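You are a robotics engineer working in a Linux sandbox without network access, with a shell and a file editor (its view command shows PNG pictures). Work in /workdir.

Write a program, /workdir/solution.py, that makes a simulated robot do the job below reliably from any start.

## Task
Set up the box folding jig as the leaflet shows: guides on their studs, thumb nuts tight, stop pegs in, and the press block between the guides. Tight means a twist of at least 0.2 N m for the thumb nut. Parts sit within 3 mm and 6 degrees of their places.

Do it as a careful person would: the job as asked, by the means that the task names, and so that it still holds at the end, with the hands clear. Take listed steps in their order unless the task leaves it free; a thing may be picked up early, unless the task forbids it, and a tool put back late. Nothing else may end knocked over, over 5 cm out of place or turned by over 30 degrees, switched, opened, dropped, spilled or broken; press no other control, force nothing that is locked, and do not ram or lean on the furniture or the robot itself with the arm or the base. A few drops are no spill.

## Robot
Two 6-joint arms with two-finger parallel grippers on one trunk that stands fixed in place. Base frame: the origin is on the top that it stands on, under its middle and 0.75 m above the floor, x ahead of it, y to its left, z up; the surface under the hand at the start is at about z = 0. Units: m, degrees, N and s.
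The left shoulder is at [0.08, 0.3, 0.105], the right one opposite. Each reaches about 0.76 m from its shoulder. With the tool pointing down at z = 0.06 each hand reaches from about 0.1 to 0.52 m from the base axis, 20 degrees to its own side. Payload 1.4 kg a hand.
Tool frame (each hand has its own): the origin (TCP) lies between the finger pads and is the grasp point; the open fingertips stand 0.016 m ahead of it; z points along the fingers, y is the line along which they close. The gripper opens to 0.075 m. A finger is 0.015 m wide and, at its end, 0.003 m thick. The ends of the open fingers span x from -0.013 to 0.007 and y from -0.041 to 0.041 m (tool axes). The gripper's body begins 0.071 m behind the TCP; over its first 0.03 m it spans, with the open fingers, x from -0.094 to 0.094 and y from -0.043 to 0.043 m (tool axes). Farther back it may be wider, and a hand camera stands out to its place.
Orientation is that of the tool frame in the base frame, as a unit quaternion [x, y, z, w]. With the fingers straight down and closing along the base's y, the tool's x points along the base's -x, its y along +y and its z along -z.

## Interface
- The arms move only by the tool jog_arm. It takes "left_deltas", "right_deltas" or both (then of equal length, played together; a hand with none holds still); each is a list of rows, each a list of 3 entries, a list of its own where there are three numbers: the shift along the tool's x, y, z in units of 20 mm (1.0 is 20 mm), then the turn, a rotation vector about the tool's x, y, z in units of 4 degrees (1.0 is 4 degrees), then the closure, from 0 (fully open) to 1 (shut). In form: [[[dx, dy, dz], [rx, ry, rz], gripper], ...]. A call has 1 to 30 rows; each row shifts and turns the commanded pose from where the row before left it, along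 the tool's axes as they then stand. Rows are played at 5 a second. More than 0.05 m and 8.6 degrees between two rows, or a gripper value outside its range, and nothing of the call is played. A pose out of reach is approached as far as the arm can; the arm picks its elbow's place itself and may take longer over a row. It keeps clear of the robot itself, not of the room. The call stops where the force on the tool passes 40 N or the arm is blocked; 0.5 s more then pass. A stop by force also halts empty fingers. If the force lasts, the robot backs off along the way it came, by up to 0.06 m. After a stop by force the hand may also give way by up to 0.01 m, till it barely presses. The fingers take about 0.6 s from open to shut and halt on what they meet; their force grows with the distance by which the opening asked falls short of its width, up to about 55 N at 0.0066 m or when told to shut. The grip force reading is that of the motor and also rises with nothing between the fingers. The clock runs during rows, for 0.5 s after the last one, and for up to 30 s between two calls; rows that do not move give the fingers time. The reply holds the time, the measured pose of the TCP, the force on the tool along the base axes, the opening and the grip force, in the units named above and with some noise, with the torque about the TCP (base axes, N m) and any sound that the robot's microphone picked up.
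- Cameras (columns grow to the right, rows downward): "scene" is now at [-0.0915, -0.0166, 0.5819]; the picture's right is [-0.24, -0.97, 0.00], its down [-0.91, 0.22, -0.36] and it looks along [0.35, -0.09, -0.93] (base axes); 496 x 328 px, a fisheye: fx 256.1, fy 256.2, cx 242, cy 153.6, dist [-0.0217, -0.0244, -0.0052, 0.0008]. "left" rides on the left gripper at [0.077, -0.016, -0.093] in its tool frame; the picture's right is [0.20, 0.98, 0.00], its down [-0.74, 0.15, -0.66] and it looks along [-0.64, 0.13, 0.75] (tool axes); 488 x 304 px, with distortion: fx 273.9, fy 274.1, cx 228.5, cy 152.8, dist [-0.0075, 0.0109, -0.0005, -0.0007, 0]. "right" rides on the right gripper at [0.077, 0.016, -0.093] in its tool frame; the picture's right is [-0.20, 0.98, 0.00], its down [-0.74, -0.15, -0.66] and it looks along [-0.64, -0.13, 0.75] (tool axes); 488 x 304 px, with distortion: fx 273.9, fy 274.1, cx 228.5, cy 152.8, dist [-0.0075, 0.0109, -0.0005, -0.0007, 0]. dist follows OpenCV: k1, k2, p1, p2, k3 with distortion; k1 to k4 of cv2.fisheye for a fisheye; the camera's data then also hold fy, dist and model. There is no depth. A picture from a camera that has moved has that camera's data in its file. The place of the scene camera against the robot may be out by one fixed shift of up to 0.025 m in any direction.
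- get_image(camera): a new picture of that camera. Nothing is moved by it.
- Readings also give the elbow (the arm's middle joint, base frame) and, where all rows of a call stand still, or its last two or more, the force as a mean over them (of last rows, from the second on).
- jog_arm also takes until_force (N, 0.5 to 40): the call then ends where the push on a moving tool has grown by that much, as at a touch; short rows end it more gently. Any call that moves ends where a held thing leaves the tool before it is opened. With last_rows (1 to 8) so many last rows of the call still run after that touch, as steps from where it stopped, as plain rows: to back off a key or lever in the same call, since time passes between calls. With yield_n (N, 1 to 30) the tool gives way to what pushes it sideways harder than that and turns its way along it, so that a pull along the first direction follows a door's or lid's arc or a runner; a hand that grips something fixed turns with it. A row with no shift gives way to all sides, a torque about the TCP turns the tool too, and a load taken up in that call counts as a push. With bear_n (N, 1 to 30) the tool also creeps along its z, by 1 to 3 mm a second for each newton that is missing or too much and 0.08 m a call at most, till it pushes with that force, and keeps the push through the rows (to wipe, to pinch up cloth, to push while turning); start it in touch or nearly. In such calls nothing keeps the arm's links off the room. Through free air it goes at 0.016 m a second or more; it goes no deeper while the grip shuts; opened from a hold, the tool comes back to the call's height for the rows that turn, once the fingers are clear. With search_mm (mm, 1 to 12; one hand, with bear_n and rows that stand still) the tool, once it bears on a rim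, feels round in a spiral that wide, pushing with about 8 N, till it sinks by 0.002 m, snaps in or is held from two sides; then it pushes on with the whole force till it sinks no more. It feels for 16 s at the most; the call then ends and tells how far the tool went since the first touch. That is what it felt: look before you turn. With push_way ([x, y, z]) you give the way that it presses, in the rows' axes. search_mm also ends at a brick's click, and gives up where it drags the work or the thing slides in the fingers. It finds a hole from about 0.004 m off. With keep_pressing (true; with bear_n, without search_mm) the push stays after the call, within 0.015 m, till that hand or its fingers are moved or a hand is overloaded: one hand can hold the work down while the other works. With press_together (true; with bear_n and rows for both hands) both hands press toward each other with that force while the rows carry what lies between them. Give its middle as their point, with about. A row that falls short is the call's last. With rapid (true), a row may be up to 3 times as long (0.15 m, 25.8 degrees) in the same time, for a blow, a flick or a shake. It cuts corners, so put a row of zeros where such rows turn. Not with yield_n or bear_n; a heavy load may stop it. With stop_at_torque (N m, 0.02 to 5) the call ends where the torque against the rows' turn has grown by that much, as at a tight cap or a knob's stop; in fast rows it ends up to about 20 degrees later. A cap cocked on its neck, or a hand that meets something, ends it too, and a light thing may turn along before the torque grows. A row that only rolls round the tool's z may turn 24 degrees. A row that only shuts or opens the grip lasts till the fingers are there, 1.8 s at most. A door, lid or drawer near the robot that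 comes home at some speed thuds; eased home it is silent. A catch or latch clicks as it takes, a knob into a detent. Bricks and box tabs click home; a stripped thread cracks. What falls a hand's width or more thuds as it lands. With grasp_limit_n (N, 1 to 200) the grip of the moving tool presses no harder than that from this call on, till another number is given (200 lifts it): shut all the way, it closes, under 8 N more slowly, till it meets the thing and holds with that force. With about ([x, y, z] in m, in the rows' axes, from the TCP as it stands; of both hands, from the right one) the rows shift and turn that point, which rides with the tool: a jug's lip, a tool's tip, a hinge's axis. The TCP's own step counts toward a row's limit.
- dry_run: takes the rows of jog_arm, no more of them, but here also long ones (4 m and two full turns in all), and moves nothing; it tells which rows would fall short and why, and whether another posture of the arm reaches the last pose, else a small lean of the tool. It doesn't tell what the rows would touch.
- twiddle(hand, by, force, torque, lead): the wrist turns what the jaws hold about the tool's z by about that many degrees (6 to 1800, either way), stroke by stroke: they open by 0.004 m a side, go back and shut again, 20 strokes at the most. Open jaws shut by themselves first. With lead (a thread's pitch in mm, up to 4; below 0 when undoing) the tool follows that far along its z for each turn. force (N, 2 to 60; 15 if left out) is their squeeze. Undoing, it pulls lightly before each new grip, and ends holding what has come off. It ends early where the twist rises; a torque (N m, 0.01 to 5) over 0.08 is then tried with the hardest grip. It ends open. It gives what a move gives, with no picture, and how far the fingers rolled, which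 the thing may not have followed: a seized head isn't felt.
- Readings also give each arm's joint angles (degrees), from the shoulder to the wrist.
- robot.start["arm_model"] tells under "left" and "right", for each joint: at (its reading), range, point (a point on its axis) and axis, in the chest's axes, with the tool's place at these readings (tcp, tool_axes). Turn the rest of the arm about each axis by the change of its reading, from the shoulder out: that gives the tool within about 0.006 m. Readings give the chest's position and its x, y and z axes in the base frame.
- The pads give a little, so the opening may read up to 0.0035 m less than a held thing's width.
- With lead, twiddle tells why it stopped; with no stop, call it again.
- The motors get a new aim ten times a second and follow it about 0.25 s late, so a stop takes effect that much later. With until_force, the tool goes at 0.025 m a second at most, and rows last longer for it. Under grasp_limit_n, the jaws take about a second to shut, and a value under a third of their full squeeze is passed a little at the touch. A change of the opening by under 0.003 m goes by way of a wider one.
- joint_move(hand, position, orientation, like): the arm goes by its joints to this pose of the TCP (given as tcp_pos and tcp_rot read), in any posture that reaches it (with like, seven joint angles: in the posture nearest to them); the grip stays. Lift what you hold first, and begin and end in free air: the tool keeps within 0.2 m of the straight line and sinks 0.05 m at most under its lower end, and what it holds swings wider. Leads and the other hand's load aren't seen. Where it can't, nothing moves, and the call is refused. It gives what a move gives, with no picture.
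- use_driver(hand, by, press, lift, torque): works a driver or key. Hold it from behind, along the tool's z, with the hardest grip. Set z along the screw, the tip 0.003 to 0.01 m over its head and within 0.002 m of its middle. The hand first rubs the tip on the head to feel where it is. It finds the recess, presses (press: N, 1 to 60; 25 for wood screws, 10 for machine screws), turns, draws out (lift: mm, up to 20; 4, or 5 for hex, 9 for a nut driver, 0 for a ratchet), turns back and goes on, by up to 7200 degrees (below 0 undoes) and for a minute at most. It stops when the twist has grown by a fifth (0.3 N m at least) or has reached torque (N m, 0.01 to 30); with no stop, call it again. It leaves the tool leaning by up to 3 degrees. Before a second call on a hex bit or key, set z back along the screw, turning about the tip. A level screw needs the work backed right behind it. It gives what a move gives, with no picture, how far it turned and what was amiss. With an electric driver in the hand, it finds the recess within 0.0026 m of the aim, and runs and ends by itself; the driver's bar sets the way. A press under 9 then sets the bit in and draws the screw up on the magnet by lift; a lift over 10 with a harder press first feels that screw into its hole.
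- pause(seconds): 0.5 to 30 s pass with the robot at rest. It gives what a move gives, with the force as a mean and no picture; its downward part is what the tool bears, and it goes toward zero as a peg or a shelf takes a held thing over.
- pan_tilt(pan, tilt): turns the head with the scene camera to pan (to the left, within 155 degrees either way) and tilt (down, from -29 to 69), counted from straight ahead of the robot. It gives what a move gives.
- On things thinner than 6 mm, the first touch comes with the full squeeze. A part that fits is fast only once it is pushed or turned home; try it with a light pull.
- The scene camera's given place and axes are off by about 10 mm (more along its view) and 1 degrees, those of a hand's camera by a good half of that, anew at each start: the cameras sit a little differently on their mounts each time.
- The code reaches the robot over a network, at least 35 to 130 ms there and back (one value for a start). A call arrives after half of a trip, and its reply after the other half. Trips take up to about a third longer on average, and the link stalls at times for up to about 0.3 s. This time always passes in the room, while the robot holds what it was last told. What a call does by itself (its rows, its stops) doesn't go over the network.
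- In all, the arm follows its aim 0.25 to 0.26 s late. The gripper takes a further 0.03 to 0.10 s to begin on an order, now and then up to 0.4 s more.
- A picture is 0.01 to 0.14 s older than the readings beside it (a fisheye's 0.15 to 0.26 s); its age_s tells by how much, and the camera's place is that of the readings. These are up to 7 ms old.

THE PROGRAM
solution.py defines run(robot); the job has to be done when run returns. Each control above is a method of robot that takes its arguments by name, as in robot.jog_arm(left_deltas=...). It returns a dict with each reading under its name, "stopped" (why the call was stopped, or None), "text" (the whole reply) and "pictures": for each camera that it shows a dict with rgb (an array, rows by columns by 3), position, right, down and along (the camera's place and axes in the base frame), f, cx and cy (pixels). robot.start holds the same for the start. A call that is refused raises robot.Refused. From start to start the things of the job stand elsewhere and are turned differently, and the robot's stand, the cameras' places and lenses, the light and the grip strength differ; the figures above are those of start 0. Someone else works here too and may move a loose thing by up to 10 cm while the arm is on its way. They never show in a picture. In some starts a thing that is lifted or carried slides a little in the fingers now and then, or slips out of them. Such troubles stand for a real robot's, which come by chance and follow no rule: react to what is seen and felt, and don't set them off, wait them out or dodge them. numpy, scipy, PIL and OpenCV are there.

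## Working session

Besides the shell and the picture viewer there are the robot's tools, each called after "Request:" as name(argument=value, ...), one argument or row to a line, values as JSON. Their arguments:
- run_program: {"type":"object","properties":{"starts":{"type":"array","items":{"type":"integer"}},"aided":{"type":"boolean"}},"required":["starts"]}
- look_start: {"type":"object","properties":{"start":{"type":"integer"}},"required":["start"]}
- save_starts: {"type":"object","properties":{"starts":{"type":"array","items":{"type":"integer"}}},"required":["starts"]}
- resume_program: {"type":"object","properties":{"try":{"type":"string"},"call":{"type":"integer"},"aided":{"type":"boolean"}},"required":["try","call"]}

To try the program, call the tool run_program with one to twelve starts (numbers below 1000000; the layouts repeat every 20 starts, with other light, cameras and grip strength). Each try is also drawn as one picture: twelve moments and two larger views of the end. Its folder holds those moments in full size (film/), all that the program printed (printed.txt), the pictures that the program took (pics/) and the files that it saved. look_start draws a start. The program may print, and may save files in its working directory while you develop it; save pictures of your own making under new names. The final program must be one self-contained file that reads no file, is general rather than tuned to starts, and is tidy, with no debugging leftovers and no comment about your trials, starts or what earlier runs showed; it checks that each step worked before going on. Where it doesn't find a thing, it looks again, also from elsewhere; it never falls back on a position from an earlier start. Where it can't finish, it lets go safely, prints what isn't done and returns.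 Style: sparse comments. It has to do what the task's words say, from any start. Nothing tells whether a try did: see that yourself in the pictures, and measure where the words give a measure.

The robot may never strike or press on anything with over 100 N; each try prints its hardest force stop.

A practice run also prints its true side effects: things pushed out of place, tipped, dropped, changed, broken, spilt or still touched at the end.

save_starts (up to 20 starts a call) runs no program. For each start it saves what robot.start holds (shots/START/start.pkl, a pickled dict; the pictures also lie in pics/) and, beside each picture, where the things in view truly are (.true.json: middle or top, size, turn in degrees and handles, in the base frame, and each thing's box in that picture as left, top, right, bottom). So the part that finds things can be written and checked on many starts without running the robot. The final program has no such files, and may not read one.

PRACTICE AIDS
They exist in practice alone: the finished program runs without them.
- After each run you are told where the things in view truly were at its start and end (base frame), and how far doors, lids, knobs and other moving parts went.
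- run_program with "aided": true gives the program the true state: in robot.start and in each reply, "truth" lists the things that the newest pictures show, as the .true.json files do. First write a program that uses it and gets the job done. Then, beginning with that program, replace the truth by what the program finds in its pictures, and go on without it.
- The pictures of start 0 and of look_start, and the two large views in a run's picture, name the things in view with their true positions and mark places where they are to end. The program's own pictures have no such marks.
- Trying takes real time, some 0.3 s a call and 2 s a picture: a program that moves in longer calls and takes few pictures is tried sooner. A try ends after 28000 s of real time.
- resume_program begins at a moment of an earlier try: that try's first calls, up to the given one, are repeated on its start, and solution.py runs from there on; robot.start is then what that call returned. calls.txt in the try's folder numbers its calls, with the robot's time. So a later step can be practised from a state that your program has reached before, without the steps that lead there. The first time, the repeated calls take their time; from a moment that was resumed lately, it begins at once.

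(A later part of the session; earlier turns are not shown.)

View /workdir/runs/015_start273/film.png

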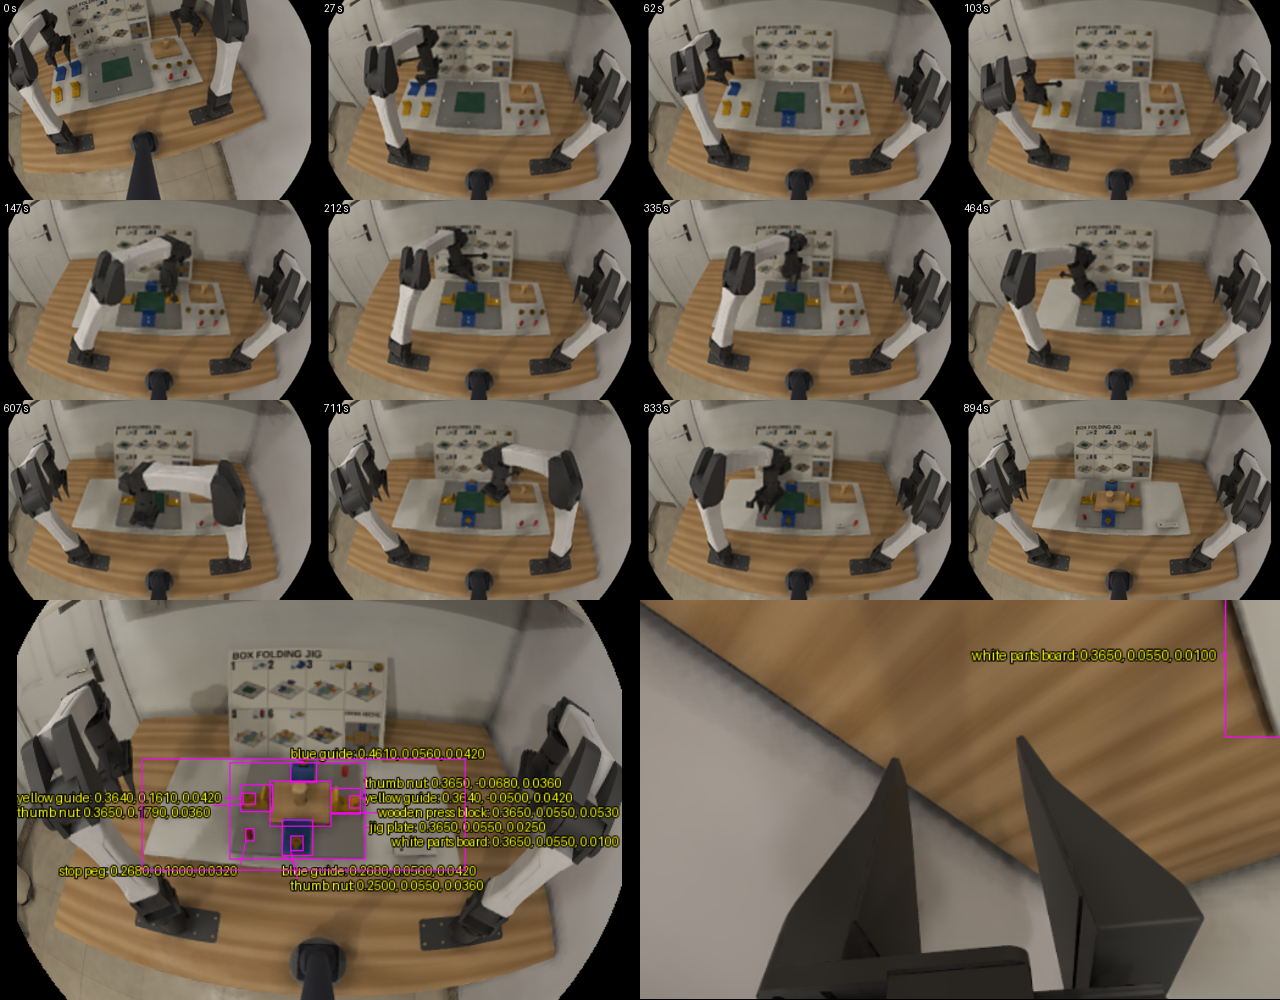

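```bash
cd /workdir && cmp solution.py sol_015.py && echo same; ls runs | grep 015; cat mont.py; ls runs/015_start273/pics | tail -12
```

```text
same
015_start120
015_start142
015_start163
015_start184
015_start205
015_start227
015_start248
015_start273
015_start294
015_start315
015_start336
015_start357
import sys,cv2,numpy as np
def mont(files,out,cols=3,scale=1.0,rot=False):
    ims=[]
    for f in files:
        im=cv2.imread(f) if isinstance(f,str) else f
        if rot: im=im[::-1,::-1]
        im=cv2.resize(im,None,fx=scale,fy=scale,interpolation=cv2.INTER_CUBIC)
        if isinstance(f,str): cv2.putText(im,f.split('/')[-1][:-4],(3,14),0,0.5,(255,0,255),1)
        ims.append(im)
    H=max(i.shape[0] for i in ims);W=max(i.shape[1] for i in ims)
    ims=[np.pad(i,((0,H-i.shape[0]),(0,W-i.shape[1]),(0,0))) for i in ims]
    while len(ims)%cols: ims.append(ims[0]*0)
    cv2.imwrite(out,np.vstack([np.hstack(ims[i:i+cols]) for i in range(0,len(ims),cols)]))
if __name__=='__main__':
    mont(sys.argv[5:],sys.argv[1],int(sys.argv[2]),float(sys.argv[3]),int(sys.argv[4]))
491_right.json
491_right.png
494_right.json
494_right.png
498_right.json
498_right.png
501_right.json
501_right.png
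502_right.json
502_right.png
504_scene.json
504_scene.png
```

```bash
cd /workdir && for d in runs/015_start*; do echo $d; ls $d/pics/*.png | tail -8 | xargs -n1 basename | tr '\n' ' '; echo; cat $d/printed.txt | tail -3; done; grep -n "def run" -A75 solution.py | head -150
```

```text
runs/015_start120
481_right.png 484_right.png 487_right.png 490_right.png 494_right.png 497_right.png 498_right.png 500_scene.png 
The jig is set up.
runs/015_start142
483_right.png 487_right.png 490_right.png 493_right.png 497_right.png 503_right.png 504_right.png 506_scene.png 
The jig is set up.
runs/015_start163
439_right.png 442_right.png 445_right.png 450_right.png 453_right.png 460_right.png 461_right.png 463_scene.png 
The jig is set up.
runs/015_start184
418_right.png 420_right.png 423_right.png 426_right.png 430_right.png 436_right.png 437_right.png 439_scene.png 
The jig is set up.
runs/015_start205
460_right.png 463_right.png 466_right.png 469_right.png 473_right.png 478_right.png 479_right.png 481_scene.png 
The jig is set up.
runs/015_start227
456_right.png 459_right.png 462_right.png 466_right.png 470_right.png 474_right.png 475_right.png 477_scene.png 
The jig is set up.
runs/015_start248
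452_right.png 454_right.png 457_right.png 459_right.png 463_right.png 467_right.png 468_right.png 470_scene.png 
The jig is set up.
runs/015_start273
486_right.png 488_right.png 491_right.png 494_right.png 498_right.png 501_right.png 502_right.png 504_scene.png 
The jig is set up.
runs/015_start294
459_right.png 461_right.png 464_right.png 467_right.png 471_right.png 476_right.png 477_right.png 479_scene.png 
The jig is set up.
runs/015_start315
437_right.png 439_right.png 442_right.png 444_right.png 448_right.png 455_right.png 456_right.png 458_scene.png 
The jig is set up.
runs/015_start336
492_right.png 494_right.png 497_right.png 500_right.png 504_right.png 511_right.png 512_right.png 514_scene.png 
The jig is set up.
runs/015_start357
422_right.png 426_right.png 429_right.png 431_right.png 435_right.png 442_right.png 443_right.png 445_scene.png 
The jig is set up.
1827:def run(robot):
1828-    job = Job(robot)
1829-    trouble = job.attempt(job.start)
1830-    for _ in range(3):
1831-        for place in PLACES:
1832-            trouble = trouble or job.attempt(job.complete, place)
1833-        trouble = trouble or job.attempt(job.inspect)
1834-        if trouble or all(job.done(place) for place in PLACES):
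1835-            break
1836-    if trouble:
1837-        print("Stopped:", trouble)
1838-        job.attempt(job.leave)
1839-    undone = [place.name for place in PLACES if not job.done(place)]
1840-    print("Not done: " + ", ".join(undone) if undone else "The jig is set up.")
```

```bash
cd /workdir && f=""; for d in runs/015_start*; do f="$f $(ls $d/pics/*_scene.png | tail -1)"; done; python mont.py /tmp/end_scene.png 3 1.0 0 $f; f=""; for d in runs/015_start*; do f="$f $(ls $d/pics/*_right.png | tail -1)"; done; python mont.py /tmp/end_right.png 3 1.0 0 $f; grep -n "def inspect" -A45 solution.py
```

```text
1818:    def inspect(self):
1819-        self.park()
1820-        self.survey()
1821-
1822-    def leave(self):
1823-        self.recover()
1824-        self.park()
1825-
1826-
1827-def run(robot):
1828-    job = Job(robot)
1829-    trouble = job.attempt(job.start)
1830-    for _ in range(3):
1831-        for place in PLACES:
1832-            trouble = trouble or job.attempt(job.complete, place)
1833-        trouble = trouble or job.attempt(job.inspect)
1834-        if trouble or all(job.done(place) for place in PLACES):
1835-            break
1836-    if trouble:
1837-        print("Stopped:", trouble)
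1838-        job.attempt(job.leave)
1839-    undone = [place.name for place in PLACES if not job.done(place)]
1840-    print("Not done: " + ", ".join(undone) if undone else "The jig is set up.")
```

View /tmp/end_right.png

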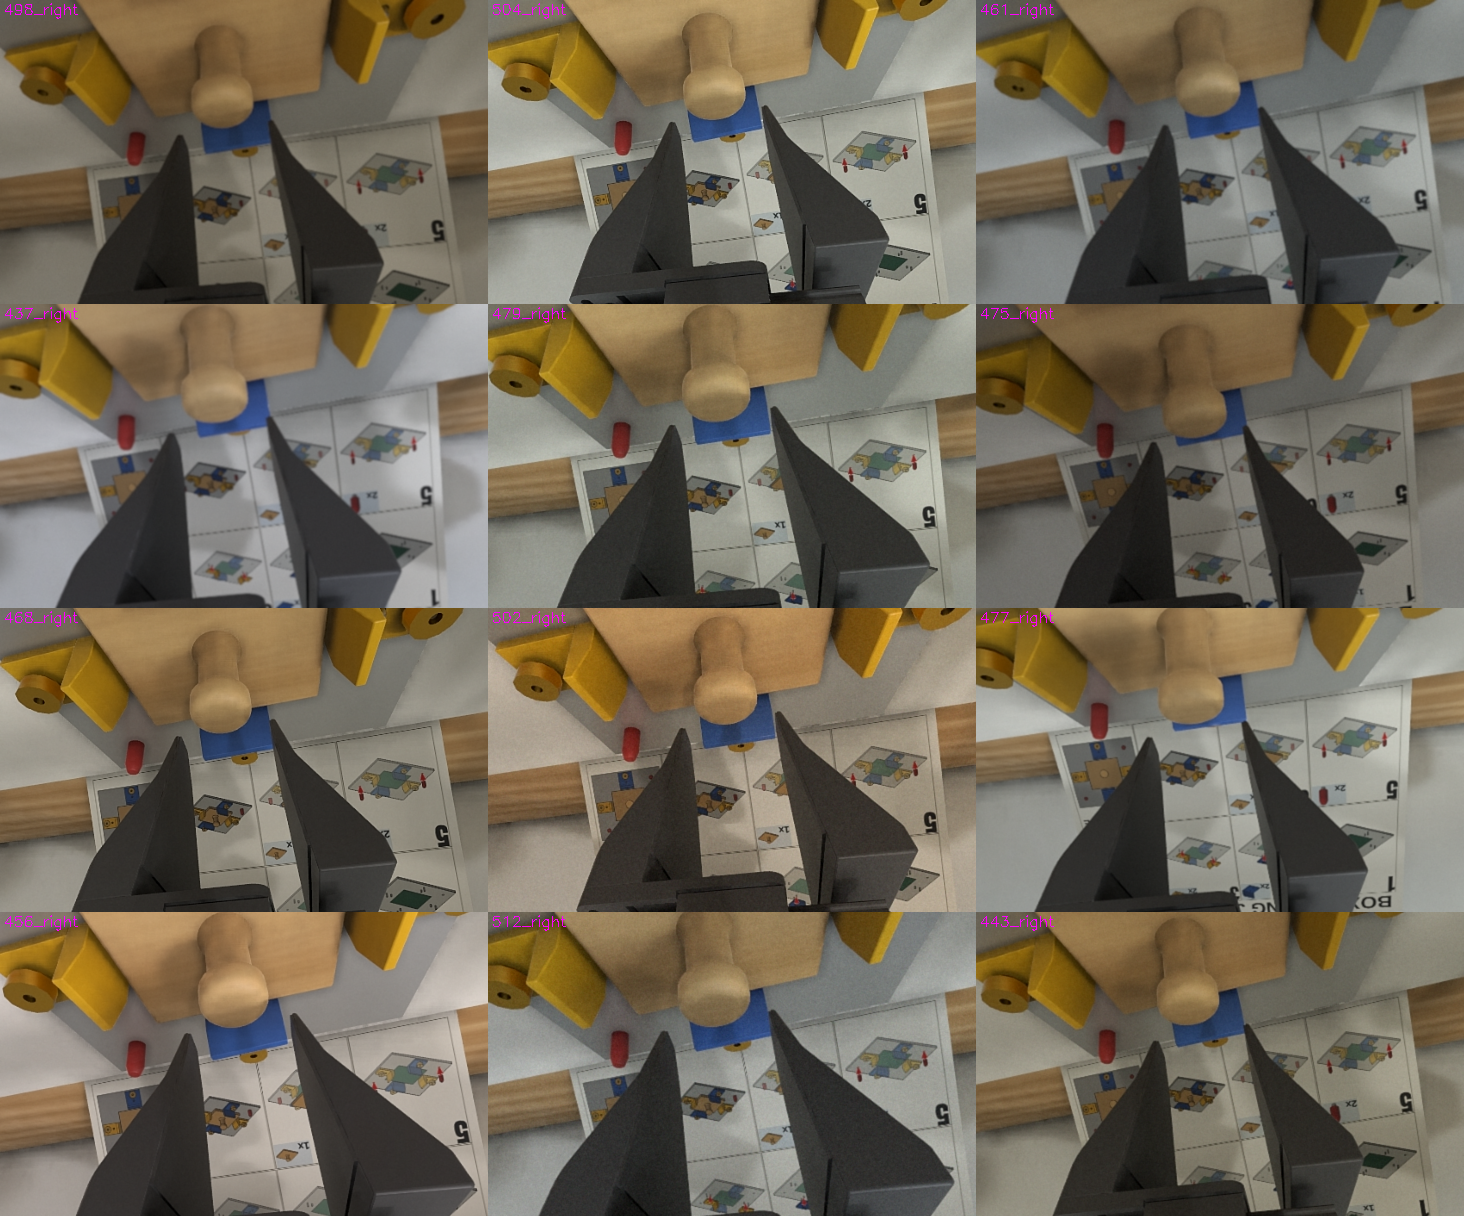

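View /tmp/end_scene.png

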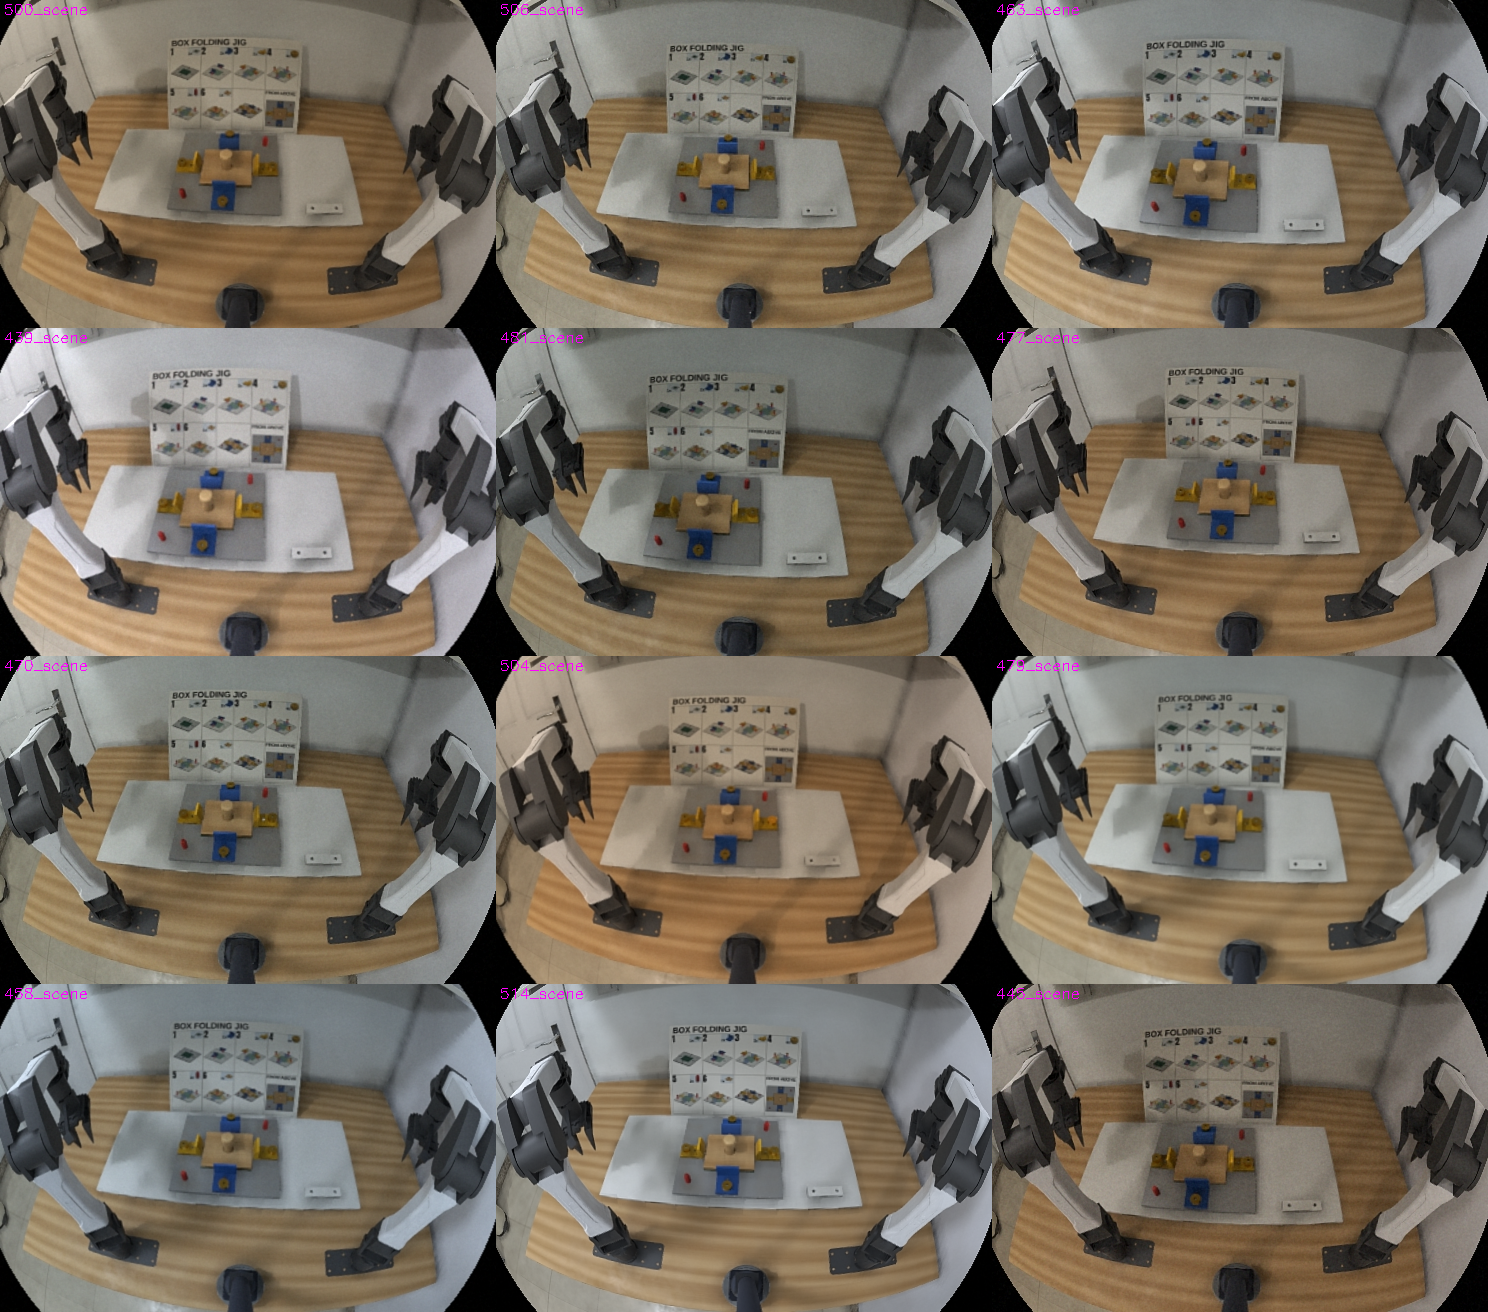

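```bash
cd /workdir && ls runs/015_start120; sed -n 1,70p runs/015_start120/calls.txt | cut -c1-220; wc -l runs/015_start*/calls.txt
```

```text
calls.txt
film
film.png
pics
printed.txt
solution.py
1 1.1 s pan_tilt
2 2.4 s pause
3 2.5 s get_image
4 3.6 s joint_move
5 6.2 s jog_arm
6 7.0 s joint_move
7 9.7 s jog_arm
8 9.8 s get_image
9 12.2 s joint_move
10 16.0 s jog_arm
11 16.1 s get_image
12 19.0 s jog_arm
13 19.1 s get_image
14 22.2 s jog_arm
15 22.3 s get_image
16 23.5 s joint_move
17 27.2 s jog_arm
18 27.3 s get_image
19 28.4 s joint_move
20 30.3 s jog_arm
21 30.4 s get_image
22 32.9 s jog_arm
23 33.0 s get_image
24 35.7 s jog_arm
25 38.8 s jog_arm
26 39.0 s get_image
27 41.0 s jog_arm
28 41.1 s get_image
29 42.9 s jog_arm
30 44.7 s jog_arm
31 46.5 s jog_arm
32 49.2 s jog_arm
33 49.3 s get_image
34 50.3 s joint_move
35 55.0 s jog_arm
36 55.1 s get_image
37 57.5 s joint_move
38 59.4 s jog_arm
39 59.6 s get_image
40 61.9 s jog_arm
41 62.0 s get_image
42 64.8 s jog_arm
43 69.5 s jog_arm
44 69.6 s get_image
45 71.6 s jog_arm
46 71.7 s get_image
47 73.8 s jog_arm
48 75.6 s jog_arm
49 78.2 s jog_arm
50 78.4 s get_image
51 79.5 s joint_move
52 84.4 s jog_arm
53 84.5 s get_image
54 86.9 s joint_move
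55 88.8 s jog_arm
56 88.9 s get_image
57 91.1 s jog_arm
58 91.2 s get_image
59 94.0 s jog_arm
60 97.8 s jog_arm
61 98.0 s get_image
62 99.9 s jog_arm
63 100.0 s get_image
64 101.8 s jog_arm
65 103.5 s jog_arm
66 105.1 s jog_arm
67 106.9 s jog_arm
68 108.7 s jog_arm
69 111.4 s jog_arm
70 111.5 s get_image
   447 runs/015_start120/calls.txt
   453 runs/015_start142/calls.txt
   412 runs/015_start163/calls.txt
   389 runs/015_start184/calls.txt
   429 runs/015_start205/calls.txt
   424 runs/015_start227/calls.txt
   418 runs/015_start248/calls.txt
   450 runs/015_start273/calls.txt
   427 runs/015_start294/calls.txt
   407 runs/015_start315/calls.txt
   460 runs/015_start336/calls.txt
   393 runs/015_start357/calls.txt
  5109 total
```

```bash
cd /workdir && sed -n '/^class Job/,$p' solution.py | head -700
```

```text
class Job(Handler):
    def spots(self, shape, rests, besides=None):
        """Free places to set a thing down at."""
        others = [body for body in self.known() if body not in (BOARD, PLATE, MAT, besides)]
        places = []
        for rest in rests:
            if shape is PEG and rest[2, 2] > 0.9:
                places += [peg_hole("holder", x, y) for x, y in HOLDER_HOLES]
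                continue
            period = shape.period if abs(rest[2, 2]) > 0.9 else 2 * np.pi
            yaws = np.arange(0, period - 0.1 if period else 0.1, np.pi / 2 if shape.period else np.pi / 4)
            places += [Place("spot", shape, resting(shape, rot(Z * yaw) @ rest, x * MM, y * MM))
                       for x, y in SPOTS for yaw in yaws]
        return [place for place in places
                if clearance([Body(shape, place.T)], [b for b in others if b is not RACK or not place.entry]) > 8 * MM
                and np.ptp([ground(*p[:2]) for p in apply(place.T, shape.points)]) == 0]

    def holds(self, stop, options, besides):
        """For each arm and grip that can serve a place: the cost and the thing's turn about its axis."""
        turns, obstacles, found = spins(stop.shape), self.obstacles(*besides), {}
        poses = np.array([stop.T @ turns @ grip.T for grip in options])
        level = (np.abs(poses[..., 2, 1]) < (0.5 if stop.shape.period else 0.2)) & (poses[..., 2, 2] < -0.55)
        for arm in self.arms if level.any() else ():
            costs = np.full(level.shape, np.inf)
            costs[level] = strain(arm, poses[level], min(stop.entry, 0.03) + 8 * MM)
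            for grip, its_poses, its_costs in zip(options, poses, costs):
                best = stance(arm, its_poses, its_costs, grip.opening, obstacles)
                if best:
                    found[arm, grip] = best[0] + grip.cost / 2 + 0.1 * arm.parked, turns[best[1]]
        return found

    def plan(self, place, parts):
        """The first leg of the cheapest way for one of the parts to a place, by way of spots if need be."""
        shape, options, table = place.shape, grips(place.shape), {}
        only = parts[0] if len(parts) == 1 else None

        def serving(stop, part=only):
            if stop not in table:
                table[stop] = self.holds(stop, options, [part])
            return table[stop]

        def extend(ways, stop):
            found = [(cost + here[key][0] + there[0], serving(stop),
                      first or (part, *key, here[key][1], stop, there[1]), part)
                     for cost, here, first, part in ways for key, there in serving(stop).items() if key in here]
            return sorted(found, key=lambda way: way[0])[:1]

        ways = [(0.0, serving(Place("", shape, part.T, [4]), part), None, part) for part in parts]
        lowest = min(part.T[2, 2] for part in parts)
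        rests = [rest for rest in shape.rests if shape is PEG or rest[2, 2] > min(lowest - 0.5, 0.9)]
        done, stops = extend(ways, place), None
        for relays in (1, 2, 3):
            if done and done[0][0] < 5 * relays:
                break
            stops = stops or self.spots(shape, rests, only)
            ways = [(way[0] + 3, *way[1:]) for stop in stops for way in extend(ways, stop)]
            done = sorted(done + extend(ways, place), key=lambda way: way[0])
        if not done:
            return None
        return done[0][2]

    def seek(self, found):
        """Looks over the table, from above and then with the hands' cameras, until found() holds."""
        if not found():
            self.park()
            self.survey()
        for arm, side in zip(self.arms, (1, -1)):
            for x, y in ((0, 260), (-70, 70), (70, 70), (-110, 260), (90, 260), (0, 370), (-190, 120)):
                if not found():
                    self.engage(arm)
                    if self.visit(arm, np.multiply((x, side * y, 20), MM), 0.09):
                        self.look(arm)

    def candidates(self, place):
        """The loose parts for a place; only one if that one lies in the way on the plate."""
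        def loose():
            return [part for part in self.parts if part.shape is place.shape and part.found and part.home is None]

        self.seek(loose)
        if not loose():
            raise Trouble("the part was not found")
        astray = [part for part in loose() if abs(part.centre[1]) < 0.16]
        return sorted(astray, key=lambda part: norm(part.centre - place.T[:3, 3]))[:1] or loose()

    def dislodge(self, part):
        """Looks more closely at a part that no grip can take, and pushes it aside if it does lie so."""
        arm = self.arms[int(part.centre[1] < 0)]
        if part.close:
            push = shove(self.arms, part, self.obstacles(part))
            if not push:
                part.close = False
                raise Trouble(f"there is no way to take the {part.name}")
            arm, start, end = push
            self.engage(arm)
            self.travel(arm, self.above(arm, start, 0.04), 0.0)
            self.look(arm)
            self.reach(arm, start)
            arm.follow(arm.line(end), 0.02)
            part.T = shifted(part.T, 0.7 * (end - start)[:3, 3])
            self.rise(arm, 0.04)
        self.engage(arm)
        self.examine(arm, part)

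    def occupant(self, place):
        """The part that is in a place, if any."""
        for part in self.parts:
            if part.place is None and part.seen and place.has(part):
                part.place, part.home, part.turns = place, place.T, (THREAD_TOP - NUT_SEAT) / PITCH + 0.1
            if part.place is place:
                return part
        return None

    def fill(self, place):
        """Brings a part to its place."""
        for _ in range(12):
            if self.occupant(place):
                return
            parts = self.candidates(place)
            way = self.plan(place, parts)
            if not way:
                self.dislodge(parts[0])
                continue
            part, arm, grip, turn, stop, final = way
            if not self.engage(arm) and self.pick(arm, part, grip, turn) and not self.put(arm, stop, final):
                self.park()
                self.survey()
                part.seen = part.found and place.has(part)
        raise Trouble("it did not get there")

    def gauge(self, winder):
        """Looks how high the nut stands, and corrects the count of turns if that is far out."""
        nut = winder.nut
        self.look(winder.arm, {nut: spread(0.5, 0.5, 2, 1, 1, 1)})
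        agrees = not nut.seen or abs(nut.T[2, 3] - nut.home[2, 3]) < 1.8 * MM
        if not agrees:
            winder.count((min(nut.T[2, 3], THREAD_TOP) - NUT_SEAT) / PITCH)
        return agrees

    def tighten(self, nut):
        """Runs a nut down its stud and twists it tight."""
        winder = Winder(self.arms, nut, self.obstacles(nut))
        arm, start = winder.arm, winder.yaws[0]
        self.engage(arm)
        self.travel(arm, self.above(arm, winder.pose(start), 20 * MM), winder.grip.opening)
        self.gauge(winder)
        self.reach(arm, winder.pose(start))
        for stroke in range(45):
            if nut.turns > 0:
                winder.go_round(start)
                if stroke % 2 == 0:
                    self.gauge(winder)
                winder.stroke()
                continue
            nut.tight = winder.twist()
            arm.jaws(winder.grip.opening)
            nut.tight &= self.gauge(winder)
            if nut.tight:
                self.rise(arm, 22 * MM)
                return
            winder.count(max(nut.turns, 0.3))
        raise Trouble("it did not get tight")

    def recover(self):
        """Frees the hands after a failed step: what is held is set down, and what was dropped is looked for."""
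        for arm in self.arms:
            part = arm.held
            if part and arm.width < 3 * MM:
                part.found, arm.held = False, None
            if arm.held:
                self.rise(arm, 15 * MM)
                self.set_aside(arm)
            elif not arm.parked:
                gripping = 3 * MM < arm.width < 0.03 and not part
                self.rise(arm, max(0.1 - arm.pose()[2, 3], 5 * MM), arm.width + 8 * MM if gripping else None)
                if part:
                    arm.anchor()
                    if self.visit(arm, np.r_[part.centre[:2], 0.03], 0.1, arm.q[5]):
                        self.look(arm, sought=part)
                    self.seek(lambda: part.found)

    def set_aside(self, arm):
        """Puts the held part down at the nearest free spot, else right where it is."""
        part = arm.held
        turns, obstacles = spins(part.shape), self.obstacles(part)
        rest = max(part.shape.rests, key=lambda rest: rest[2] @ part.T[2, :3])
        for spot in sorted(self.spots(part.shape, [rest], part), key=lambda spot: norm(spot.T[:2, 3] - part.T[:2, 3])):
            poses = spot.T @ turns @ inv(arm.grip)
            best = not spot.entry and stance(arm, poses, strain(arm, poses, 20 * MM), arm.width + 12 * MM, obstacles)
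            if best:
                goal = spot.T @ turns[best[1]]
                self.travel(arm, self.above(arm, poses[best[1]], 16 * MM))
                break
        else:
            goal = resting(part.shape, part.T[:3, :3], *part.centre[:2])
        self.lower(arm, goal)
        self.release(arm, 45 * MM)
        part.close = False

    def attempt(self, step, *arguments):
        """Does a step, with fresh starts after trouble. Gives the last trouble if it never worked."""
        trouble = None
        for _ in range(7):
            try:
                if trouble:
                    self.recover()
                step(*arguments)
                return None
            except (Trouble, self.robot.Refused, np.linalg.LinAlgError) as error:
                trouble = str(error)
                for arm in self.arms:
                    arm.shunned += [arm.q] * (not arm.parked and not isinstance(error, (Slip, Lost)))
        return trouble

    def complete(self, place):
        self.fill(place)
        part = self.occupant(place)
        if part.shape is NUT and not part.tight:
            self.tighten(part)
        for arm in self.arms:
            arm.shunned = []

    def done(self, place):
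        part = self.occupant(place)
        return bool(part) and (part.tight or part.shape is not NUT)

    def inspect(self):
        self.park()
        self.survey()

    def leave(self):
        self.recover()
        self.park()


def run(robot):
    job = Job(robot)
    trouble = job.attempt(job.start)
    for _ in range(3):
        for place in PLACES:
            trouble = trouble or job.attempt(job.complete, place)
        trouble = trouble or job.attempt(job.inspect)
        if trouble or all(job.done(place) for place in PLACES):
            break
    if trouble:
        print("Stopped:", trouble)
        job.attempt(job.leave)
    undone = [place.name for place in PLACES if not job.done(place)]
    print("Not done: " + ", ".join(undone) if undone else "The jig is set up.")
```

```bash
cd /workdir && for d in runs/015_start*; do echo -n "$d scene: "; ls $d/pics/*_scene.png | xargs -n1 basename | sed 's/_scene.png//' | tr '\n' ' '; echo -n " | "; awk '{print $4}' $d/calls.txt | sort | uniq -c | tr '\n' ' '; echo; done; cat runs/015_start120/pics/498_right.json; sed -n '/^class Handler/,/^class Winder/p' solution.py | head -330
```

```text
runs/015_start120 scene: 000 003 009 500  |     115 get_image     307 jog_arm      23 joint_move       1 pan_tilt       1 pause 
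runs/015_start142 scene: 000 003 009 506  |     112 get_image     315 jog_arm      24 joint_move       1 pan_tilt       1 pause 
runs/015_start163 scene: 000 003 009 463  |     109 get_image     275 jog_arm      26 joint_move       1 pan_tilt       1 pause 
runs/015_start184 scene: 000 003 009 439  |     108 get_image     256 jog_arm      23 joint_move       1 pan_tilt       1 pause 
runs/015_start205 scene: 000 003 009 481  |     118 get_image     284 jog_arm      25 joint_move       1 pan_tilt       1 pause 
runs/015_start227 scene: 000 003 009 477  |     111 get_image     287 jog_arm      24 joint_move       1 pan_tilt       1 pause 
runs/015_start248 scene: 000 003 009 470  |     110 get_image     283 jog_arm      23 joint_move       1 pan_tilt       1 pause 
runs/015_start273 scene: 000 003 009 504  |     116 get_image     307 jog_arm      25 joint_move       1 pan_tilt       1 pause 
runs/015_start294 scene: 000 003 009 479  |     112 get_image     290 jog_arm      23 joint_move       1 pan_tilt       1 pause 
runs/015_start315 scene: 000 003 009 458  |     108 get_image     274 jog_arm      23 joint_move       1 pan_tilt       1 pause 
runs/015_start336 scene: 000 003 009 514  |     119 get_image     313 jog_arm      26 joint_move       1 pan_tilt       1 pause 
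runs/015_start357 scene: 000 003 009 445  |     104 get_image     264 jog_arm      23 joint_move       1 pan_tilt       1 pause 
{"position": [0.261, 0.0713, 0.1812], "right": [0.1822, 0.9798, 0.0821], "down": [0.4966, -0.1638, 0.8524], "along": [0.8487, -0.1146, -0.5164], "f": 273.9, "cx": 228.5, "cy": 152.8, "fy": 274.1, "dist": [-0.0075, 0.0109, -0.0005, -0.0007, 0], "model": "radial", "age_s": 0.062}class Handler(Bench):
    """Moves of one arm: going, taking, fitting and letting go."""

    def start(self):
        if not self.arms:
            self.find_plate()
            self.arms = [Arm(self.call, side, self.robot.start, self.scene_base) for side in ("left", "right")]
        for arm in self.arms:
            arm.anchor()
            arm.follow([arm.q - 3 * DEG * SHOULDER, self.parking(arm)], width=SPAN)
            arm.parked = True
        self.survey()

    @staticmethod
    def parking(arm):
        side = 1 if arm.side == "left" else -1
        return arm.chain.inverse(frame(rot(Z * side * 0.5) @ DOWN, (0.28, side * 0.43, 0.135)))[0]

    def park(self, *arms):
        for arm in arms or self.arms:
            if not arm.parked:
                self.travel(arm, self.parking(arm))
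                arm.parked = True

    def engage(self, arm):
        """Clears the table for an arm. True if it had yet to be calibrated."""
        self.park(*(other for other in self.arms if other is not arm))
        arm.anchor()
        fresh = not arm.calibrated
        if fresh:
            self.calibrate(arm)
        return fresh

    def travel(self, arm, q, width=None):
        """Goes to joint angles over whatever is in the way."""
        span = arm.width if width is None else max(arm.width, width)
        arm.follow(route(arm, q, span, self.obstacles(arm.held)), width=width)

    def visit(self, arm, point, distance, roll=0.0, width=SPAN):
        """Goes where the hand's camera sees a point well. False if there is no such place."""
        choices = [(yaw, tilt) for yaw in np.arange(-180, 180, 15) for tilt in (0, 10, -10, 20, 30, 40)]
        poses = np.array([frame(rot(Z * yaw * DEG) @ rot(-Y * tilt * DEG) @ DOWN, point) @ flat(0.012, 0, -distance)
                          for yaw, tilt in choices])
        q, room = arm.solve(poses)
        costs = (np.array(choices)[:, 1] / 15) ** 2 + (q[:, 5] - roll) ** 2 * 3
        for k in np.argsort(costs):
            if room[k] > ROOM and clearance(arm.hand(poses[k], width), self.obstacles(arm.held)) > 12 * MM:
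                self.travel(arm, q[k], width)
                return True
        return False

    def calibrate(self, arm):
        """Learns the arm's errors from three views of the mat."""
        views = 0
        for roll, width in ((-1.2, SPAN), (0.0, 0.03), (1.2, 0.055), (0.6, SPAN), (-0.6, 0.04), (0.0, SPAN)):
            if self.visit(arm, MAT.centre, 0.11 - 0.01 * views, roll if arm.side == "left" else -roll, width):
                with suppress(Lost):
                    self.look(arm, reaches=WIDE[2 * (views > 1):])
                    views += 1
            if views == 3:
                arm.calibrated = True
                return
        raise Trouble(f"the {arm.side} camera did not find the mat")

    @staticmethod
    def above(arm, T, rise):
        """Joint angles that put the tool about rise over a pose."""
        path = arm.line(shifted(T, Z * rise), arm.solve(T)[0])
        short = T[2, 3] + rise - arm.pose(path[-1])[2, 3]
        return path[-1] - SHOULDER * short / norm((inv(arm.base) @ T)[:2, 3] - arm.chain.points[0, :2])

    @staticmethod
    def reach(arm, goal, tolerance=2 * MM, tries=2):
        """Goes straight to a tool pose and corrects what the friction leaves."""
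        for _ in range(tries):
            arm.toward(goal)
            if norm(offset(goal, arm.pose())[:3]) < tolerance:
                break

    @staticmethod
    def rise(arm, height, width=None):
        """Sets the fingers, if asked, and goes straight up."""
        path = arm.line(shifted(arm.pose(), Z * height))
        short = arm.pose()[2, 3] + height - arm.pose(path[-1])[2, 3]
        path = np.vstack([path, path[-1] - SHOULDER * short / 0.45])
        arm.follow(path, 0.08, width=width, jaws_first=width is not None)

    def examine(self, arm, part, distance=0.08, roll=0.0):
        """Looks at a part from close by. False if the camera cannot get there."""
        if not any(self.visit(arm, part.centre, away, roll) for away in (distance, 0.11)):
            return False
        self.look(arm, sought=part)
        part.close = True
        return True

    def pick(self, arm, part, grip, turn):
        """Takes a part. False if a closer look calls for a new plan."""
        before, rough = part.T, not part.close

        def goal():
            return part.T @ turn @ grip.T

        def height():
            return apply(part.T, part.shape.points)[:, 2].max() + 24 * MM

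        def astray():
            d = offset(part.T, before)
            swing = norm(d[3:]) if part.shape.period else angle(part.T[:3, 2], before[:3, 2])
            return (not part.found or norm(d[:3]) > 12 * MM or swing > 12 * DEG
                    or clearance(arm.hand(goal(), grip.opening), self.obstacles(part), ROOM) < 0.5 * MM)

        steep, roll = angle(goal()[:3, 2], -Z) > 32 * DEG, arm.solve(goal())[0][5]
        if (rough or steep) and self.examine(arm, part, 0.08 if rough else 0.05, roll) and (rough or astray()):
            return False
        self.travel(arm, self.above(arm, goal(), height() - goal()[2, 3]), grip.opening)
        self.look(arm, sought=None if steep else part)
        if astray():
            return False
        for _ in range(3):
            self.reach(arm, goal())
            self.look(arm)
            if astray() or norm(offset(goal(), arm.pose())[:3]) < 2.5 * MM:
                break
        if astray() or norm(offset(goal(), arm.pose())[:3]) > 5 * MM:
            arm.shunned.append(arm.q)
            self.rise(arm, height() - arm.pose()[2, 3])
            return False
        part.T = part.T @ turn
        self.grasp(arm, part, grip)
        return True

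    def grasp(self, arm, part, grip):
        """Shuts the fingers, which centre the part between them, and lifts it."""
        height = arm.pose()[2, 3]
        nominal = inv(grip.T)
        d = offset(inv(arm.pose()) @ part.T, nominal)
        middle = apply(inv(arm.pose()), part.centre)
        arm.taken = moved(nominal, np.r_[0, 0, 0, 0, d[4], 0])
        arm.taken[[0, 2], 3] += (middle - apply(arm.taken, part.shape.centre))[[0, 2]]
        arm.held, arm.grip = part, arm.taken
        self.rise(arm, 24 * MM, 0.0)
        if not -4.5 * MM < arm.width - grip.width < 3 * MM or arm.pose()[2, 3] < height + 10 * MM:
            if arm.width > 3 * MM:
                self.reach(arm, shifted(arm.pose(), Z * (height - arm.pose()[2, 3])), tries=1)
            self.release(arm, 25 * MM)
            part.close = False
            raise Trouble(f"the {part.name} was not lifted")

    @staticmethod
    def trim(arm, point, aim):
        """Brings a point of the held part over an aim by the wrist's joints alone."""
        for _ in range(3):
            here = apply(arm.held.T, point)
            miss = (aim - here)[:2]
            if norm(miss) < 0.6 * MM:
                break
            arm.edge(here, aim[:2])

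    def watch(self, arm):
        """Looks at the held part, more widely if it has slid in the fingers."""
        self.look(arm)
        if not arm.held.seen:
            self.look(arm, {arm.held: turned(spread(6, 0.7, 6, 2, 15, 2), arm.pose())}, WIDE[1:])
        if not arm.held.seen:
            raise Trouble(f"the {arm.held.name} does not sit in the fingers as it should")

    def enter(self, arm, goal, tip, entry, bias):
        """Aims the held part and lowers it past an entry by the shoulder alone, which keeps the aim.

        True if it sank.
        """
        part = arm.held
        hover = shifted(goal, Z * (entry + 4 * MM))
        slack = 2.5 * MM if part.shape is BLOCK and entry > 0.02 else 0.7 * MM
        self.reach(arm, hover @ inv(arm.grip), 3 * MM)
        for _ in range(3):
            self.watch(arm)
            here = apply(part.T, tip)
            drift = arm.jacobian(here)[:3, 1]
            aim = apply(goal, tip) + Z * entry + bias
            aim = aim + drift / drift[2] * (here[2] - aim[2])
            miss = norm((aim - here)[:2])
            if miss > 4 * MM or norm(offset(part.T, goal)[3:5]) > 3 * DEG:
                self.reach(arm, hover @ inv(arm.grip), 3 * MM)
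                continue
            if miss > slack:
                self.trim(arm, tip, aim)
            if miss < max(slack, 2 * MM):
                break
        depth = part.T[2, 3] - goal[2, 3] - entry + 9 * MM
        arm.follow([arm.q - SHOULDER * depth / drift[2]], 0.03, free=False)
        return part.T[2, 3] - goal[2, 3] < entry - 3.5 * MM

    def insert(self, arm, place, goal):
        """Fits the held part, aiming a little aside where it does not go in."""
        for attempt in range(7):
            bias = rot(Z * attempt * 2.4) @ X * 1.3 * MM * (attempt > 1)
            if all(self.enter(arm, goal, place.tip, entry, bias) for entry in place.entries) and self.lower(arm, goal):
                return
            self.rise(arm, goal[2, 3] + place.entry + 7 * MM - arm.held.T[2, 3])
        raise Trouble(f"the {arm.held.name} did not go into its place")

    @staticmethod
    def lower(arm, goal):
        """Presses the held part lightly down to a pose. True if it got there."""
        for push in (3 * MM, 8 * MM):
            if arm.held.T[2, 3] - goal[2, 3] > 1 * MM:
                arm.follow(arm.line(shifted(goal, -Z * push) @ inv(arm.grip)), 0.04, free=False)
            if arm.held.T[2, 3] - goal[2, 3] < 2 * MM:
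                return True
        return False

    def release(self, arm, height):
        arm.held = None
        self.rise(arm, height, min(max(arm.width, 8 * MM) + 12 * MM, SPAN))

    def put(self, arm, place, turn):
        """Sets the held part at a place, lets go and looks how it sits. False if it was not seen again."""
        part, goal = arm.held, place.T @ turn
        if norm(offset(part.T, goal)[[0, 1, 5]] / (8 * MM, 8 * MM, 8 * DEG)) > 1:
            self.travel(arm, self.above(arm, goal @ inv(arm.grip), place.entry + 16 * MM))
        self.watch(arm)
        if place.entry:
            self.insert(arm, place, goal)
        else:
            self.lower(arm, goal)
        top = apply(part.T, part.shape.points)[:, 2].max()
        self.release(arm, top + 20 * MM - arm.pose()[2, 3])
        last, roll = None, arm.q[5]
        for swing in (0, 1, -1):
            if not swing or self.visit(arm, apply(place.T, part.shape.centre), 0.07, roll + swing * 1.2, 0.06):
                part.T, part.found = goal, True
                self.look(arm, {part: UNSURE}, sought=part)
                if part.seen and part.shape is BLOCK:
                    self.look(arm)
                if part.seen:
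                    last = part.T
                    if place.has(part) or not place.entry or norm(offset(part.T, goal)[:3]) > 0.02:
                        break
        part.T, part.found = goal if last is None else last, True
        part.seen = last is not None
        return part.seen


# ---------------------------------------------------------------- the job

SPOTS = [(-85, -85), (-85, 65), (85, -65), (85, 85), (0, 0), (-45, -210), (-45, -290), (-120, -175), (-120, 180),
         (-45, 210), (-45, 290), (65, 210), (65, 290), (65, -260)]
LIGHT_GRIP = 23.5 * MM
TIGHT = 0.48  # N m as read: well above the 0.2 asked for plus the joints' friction


class Winder:
```

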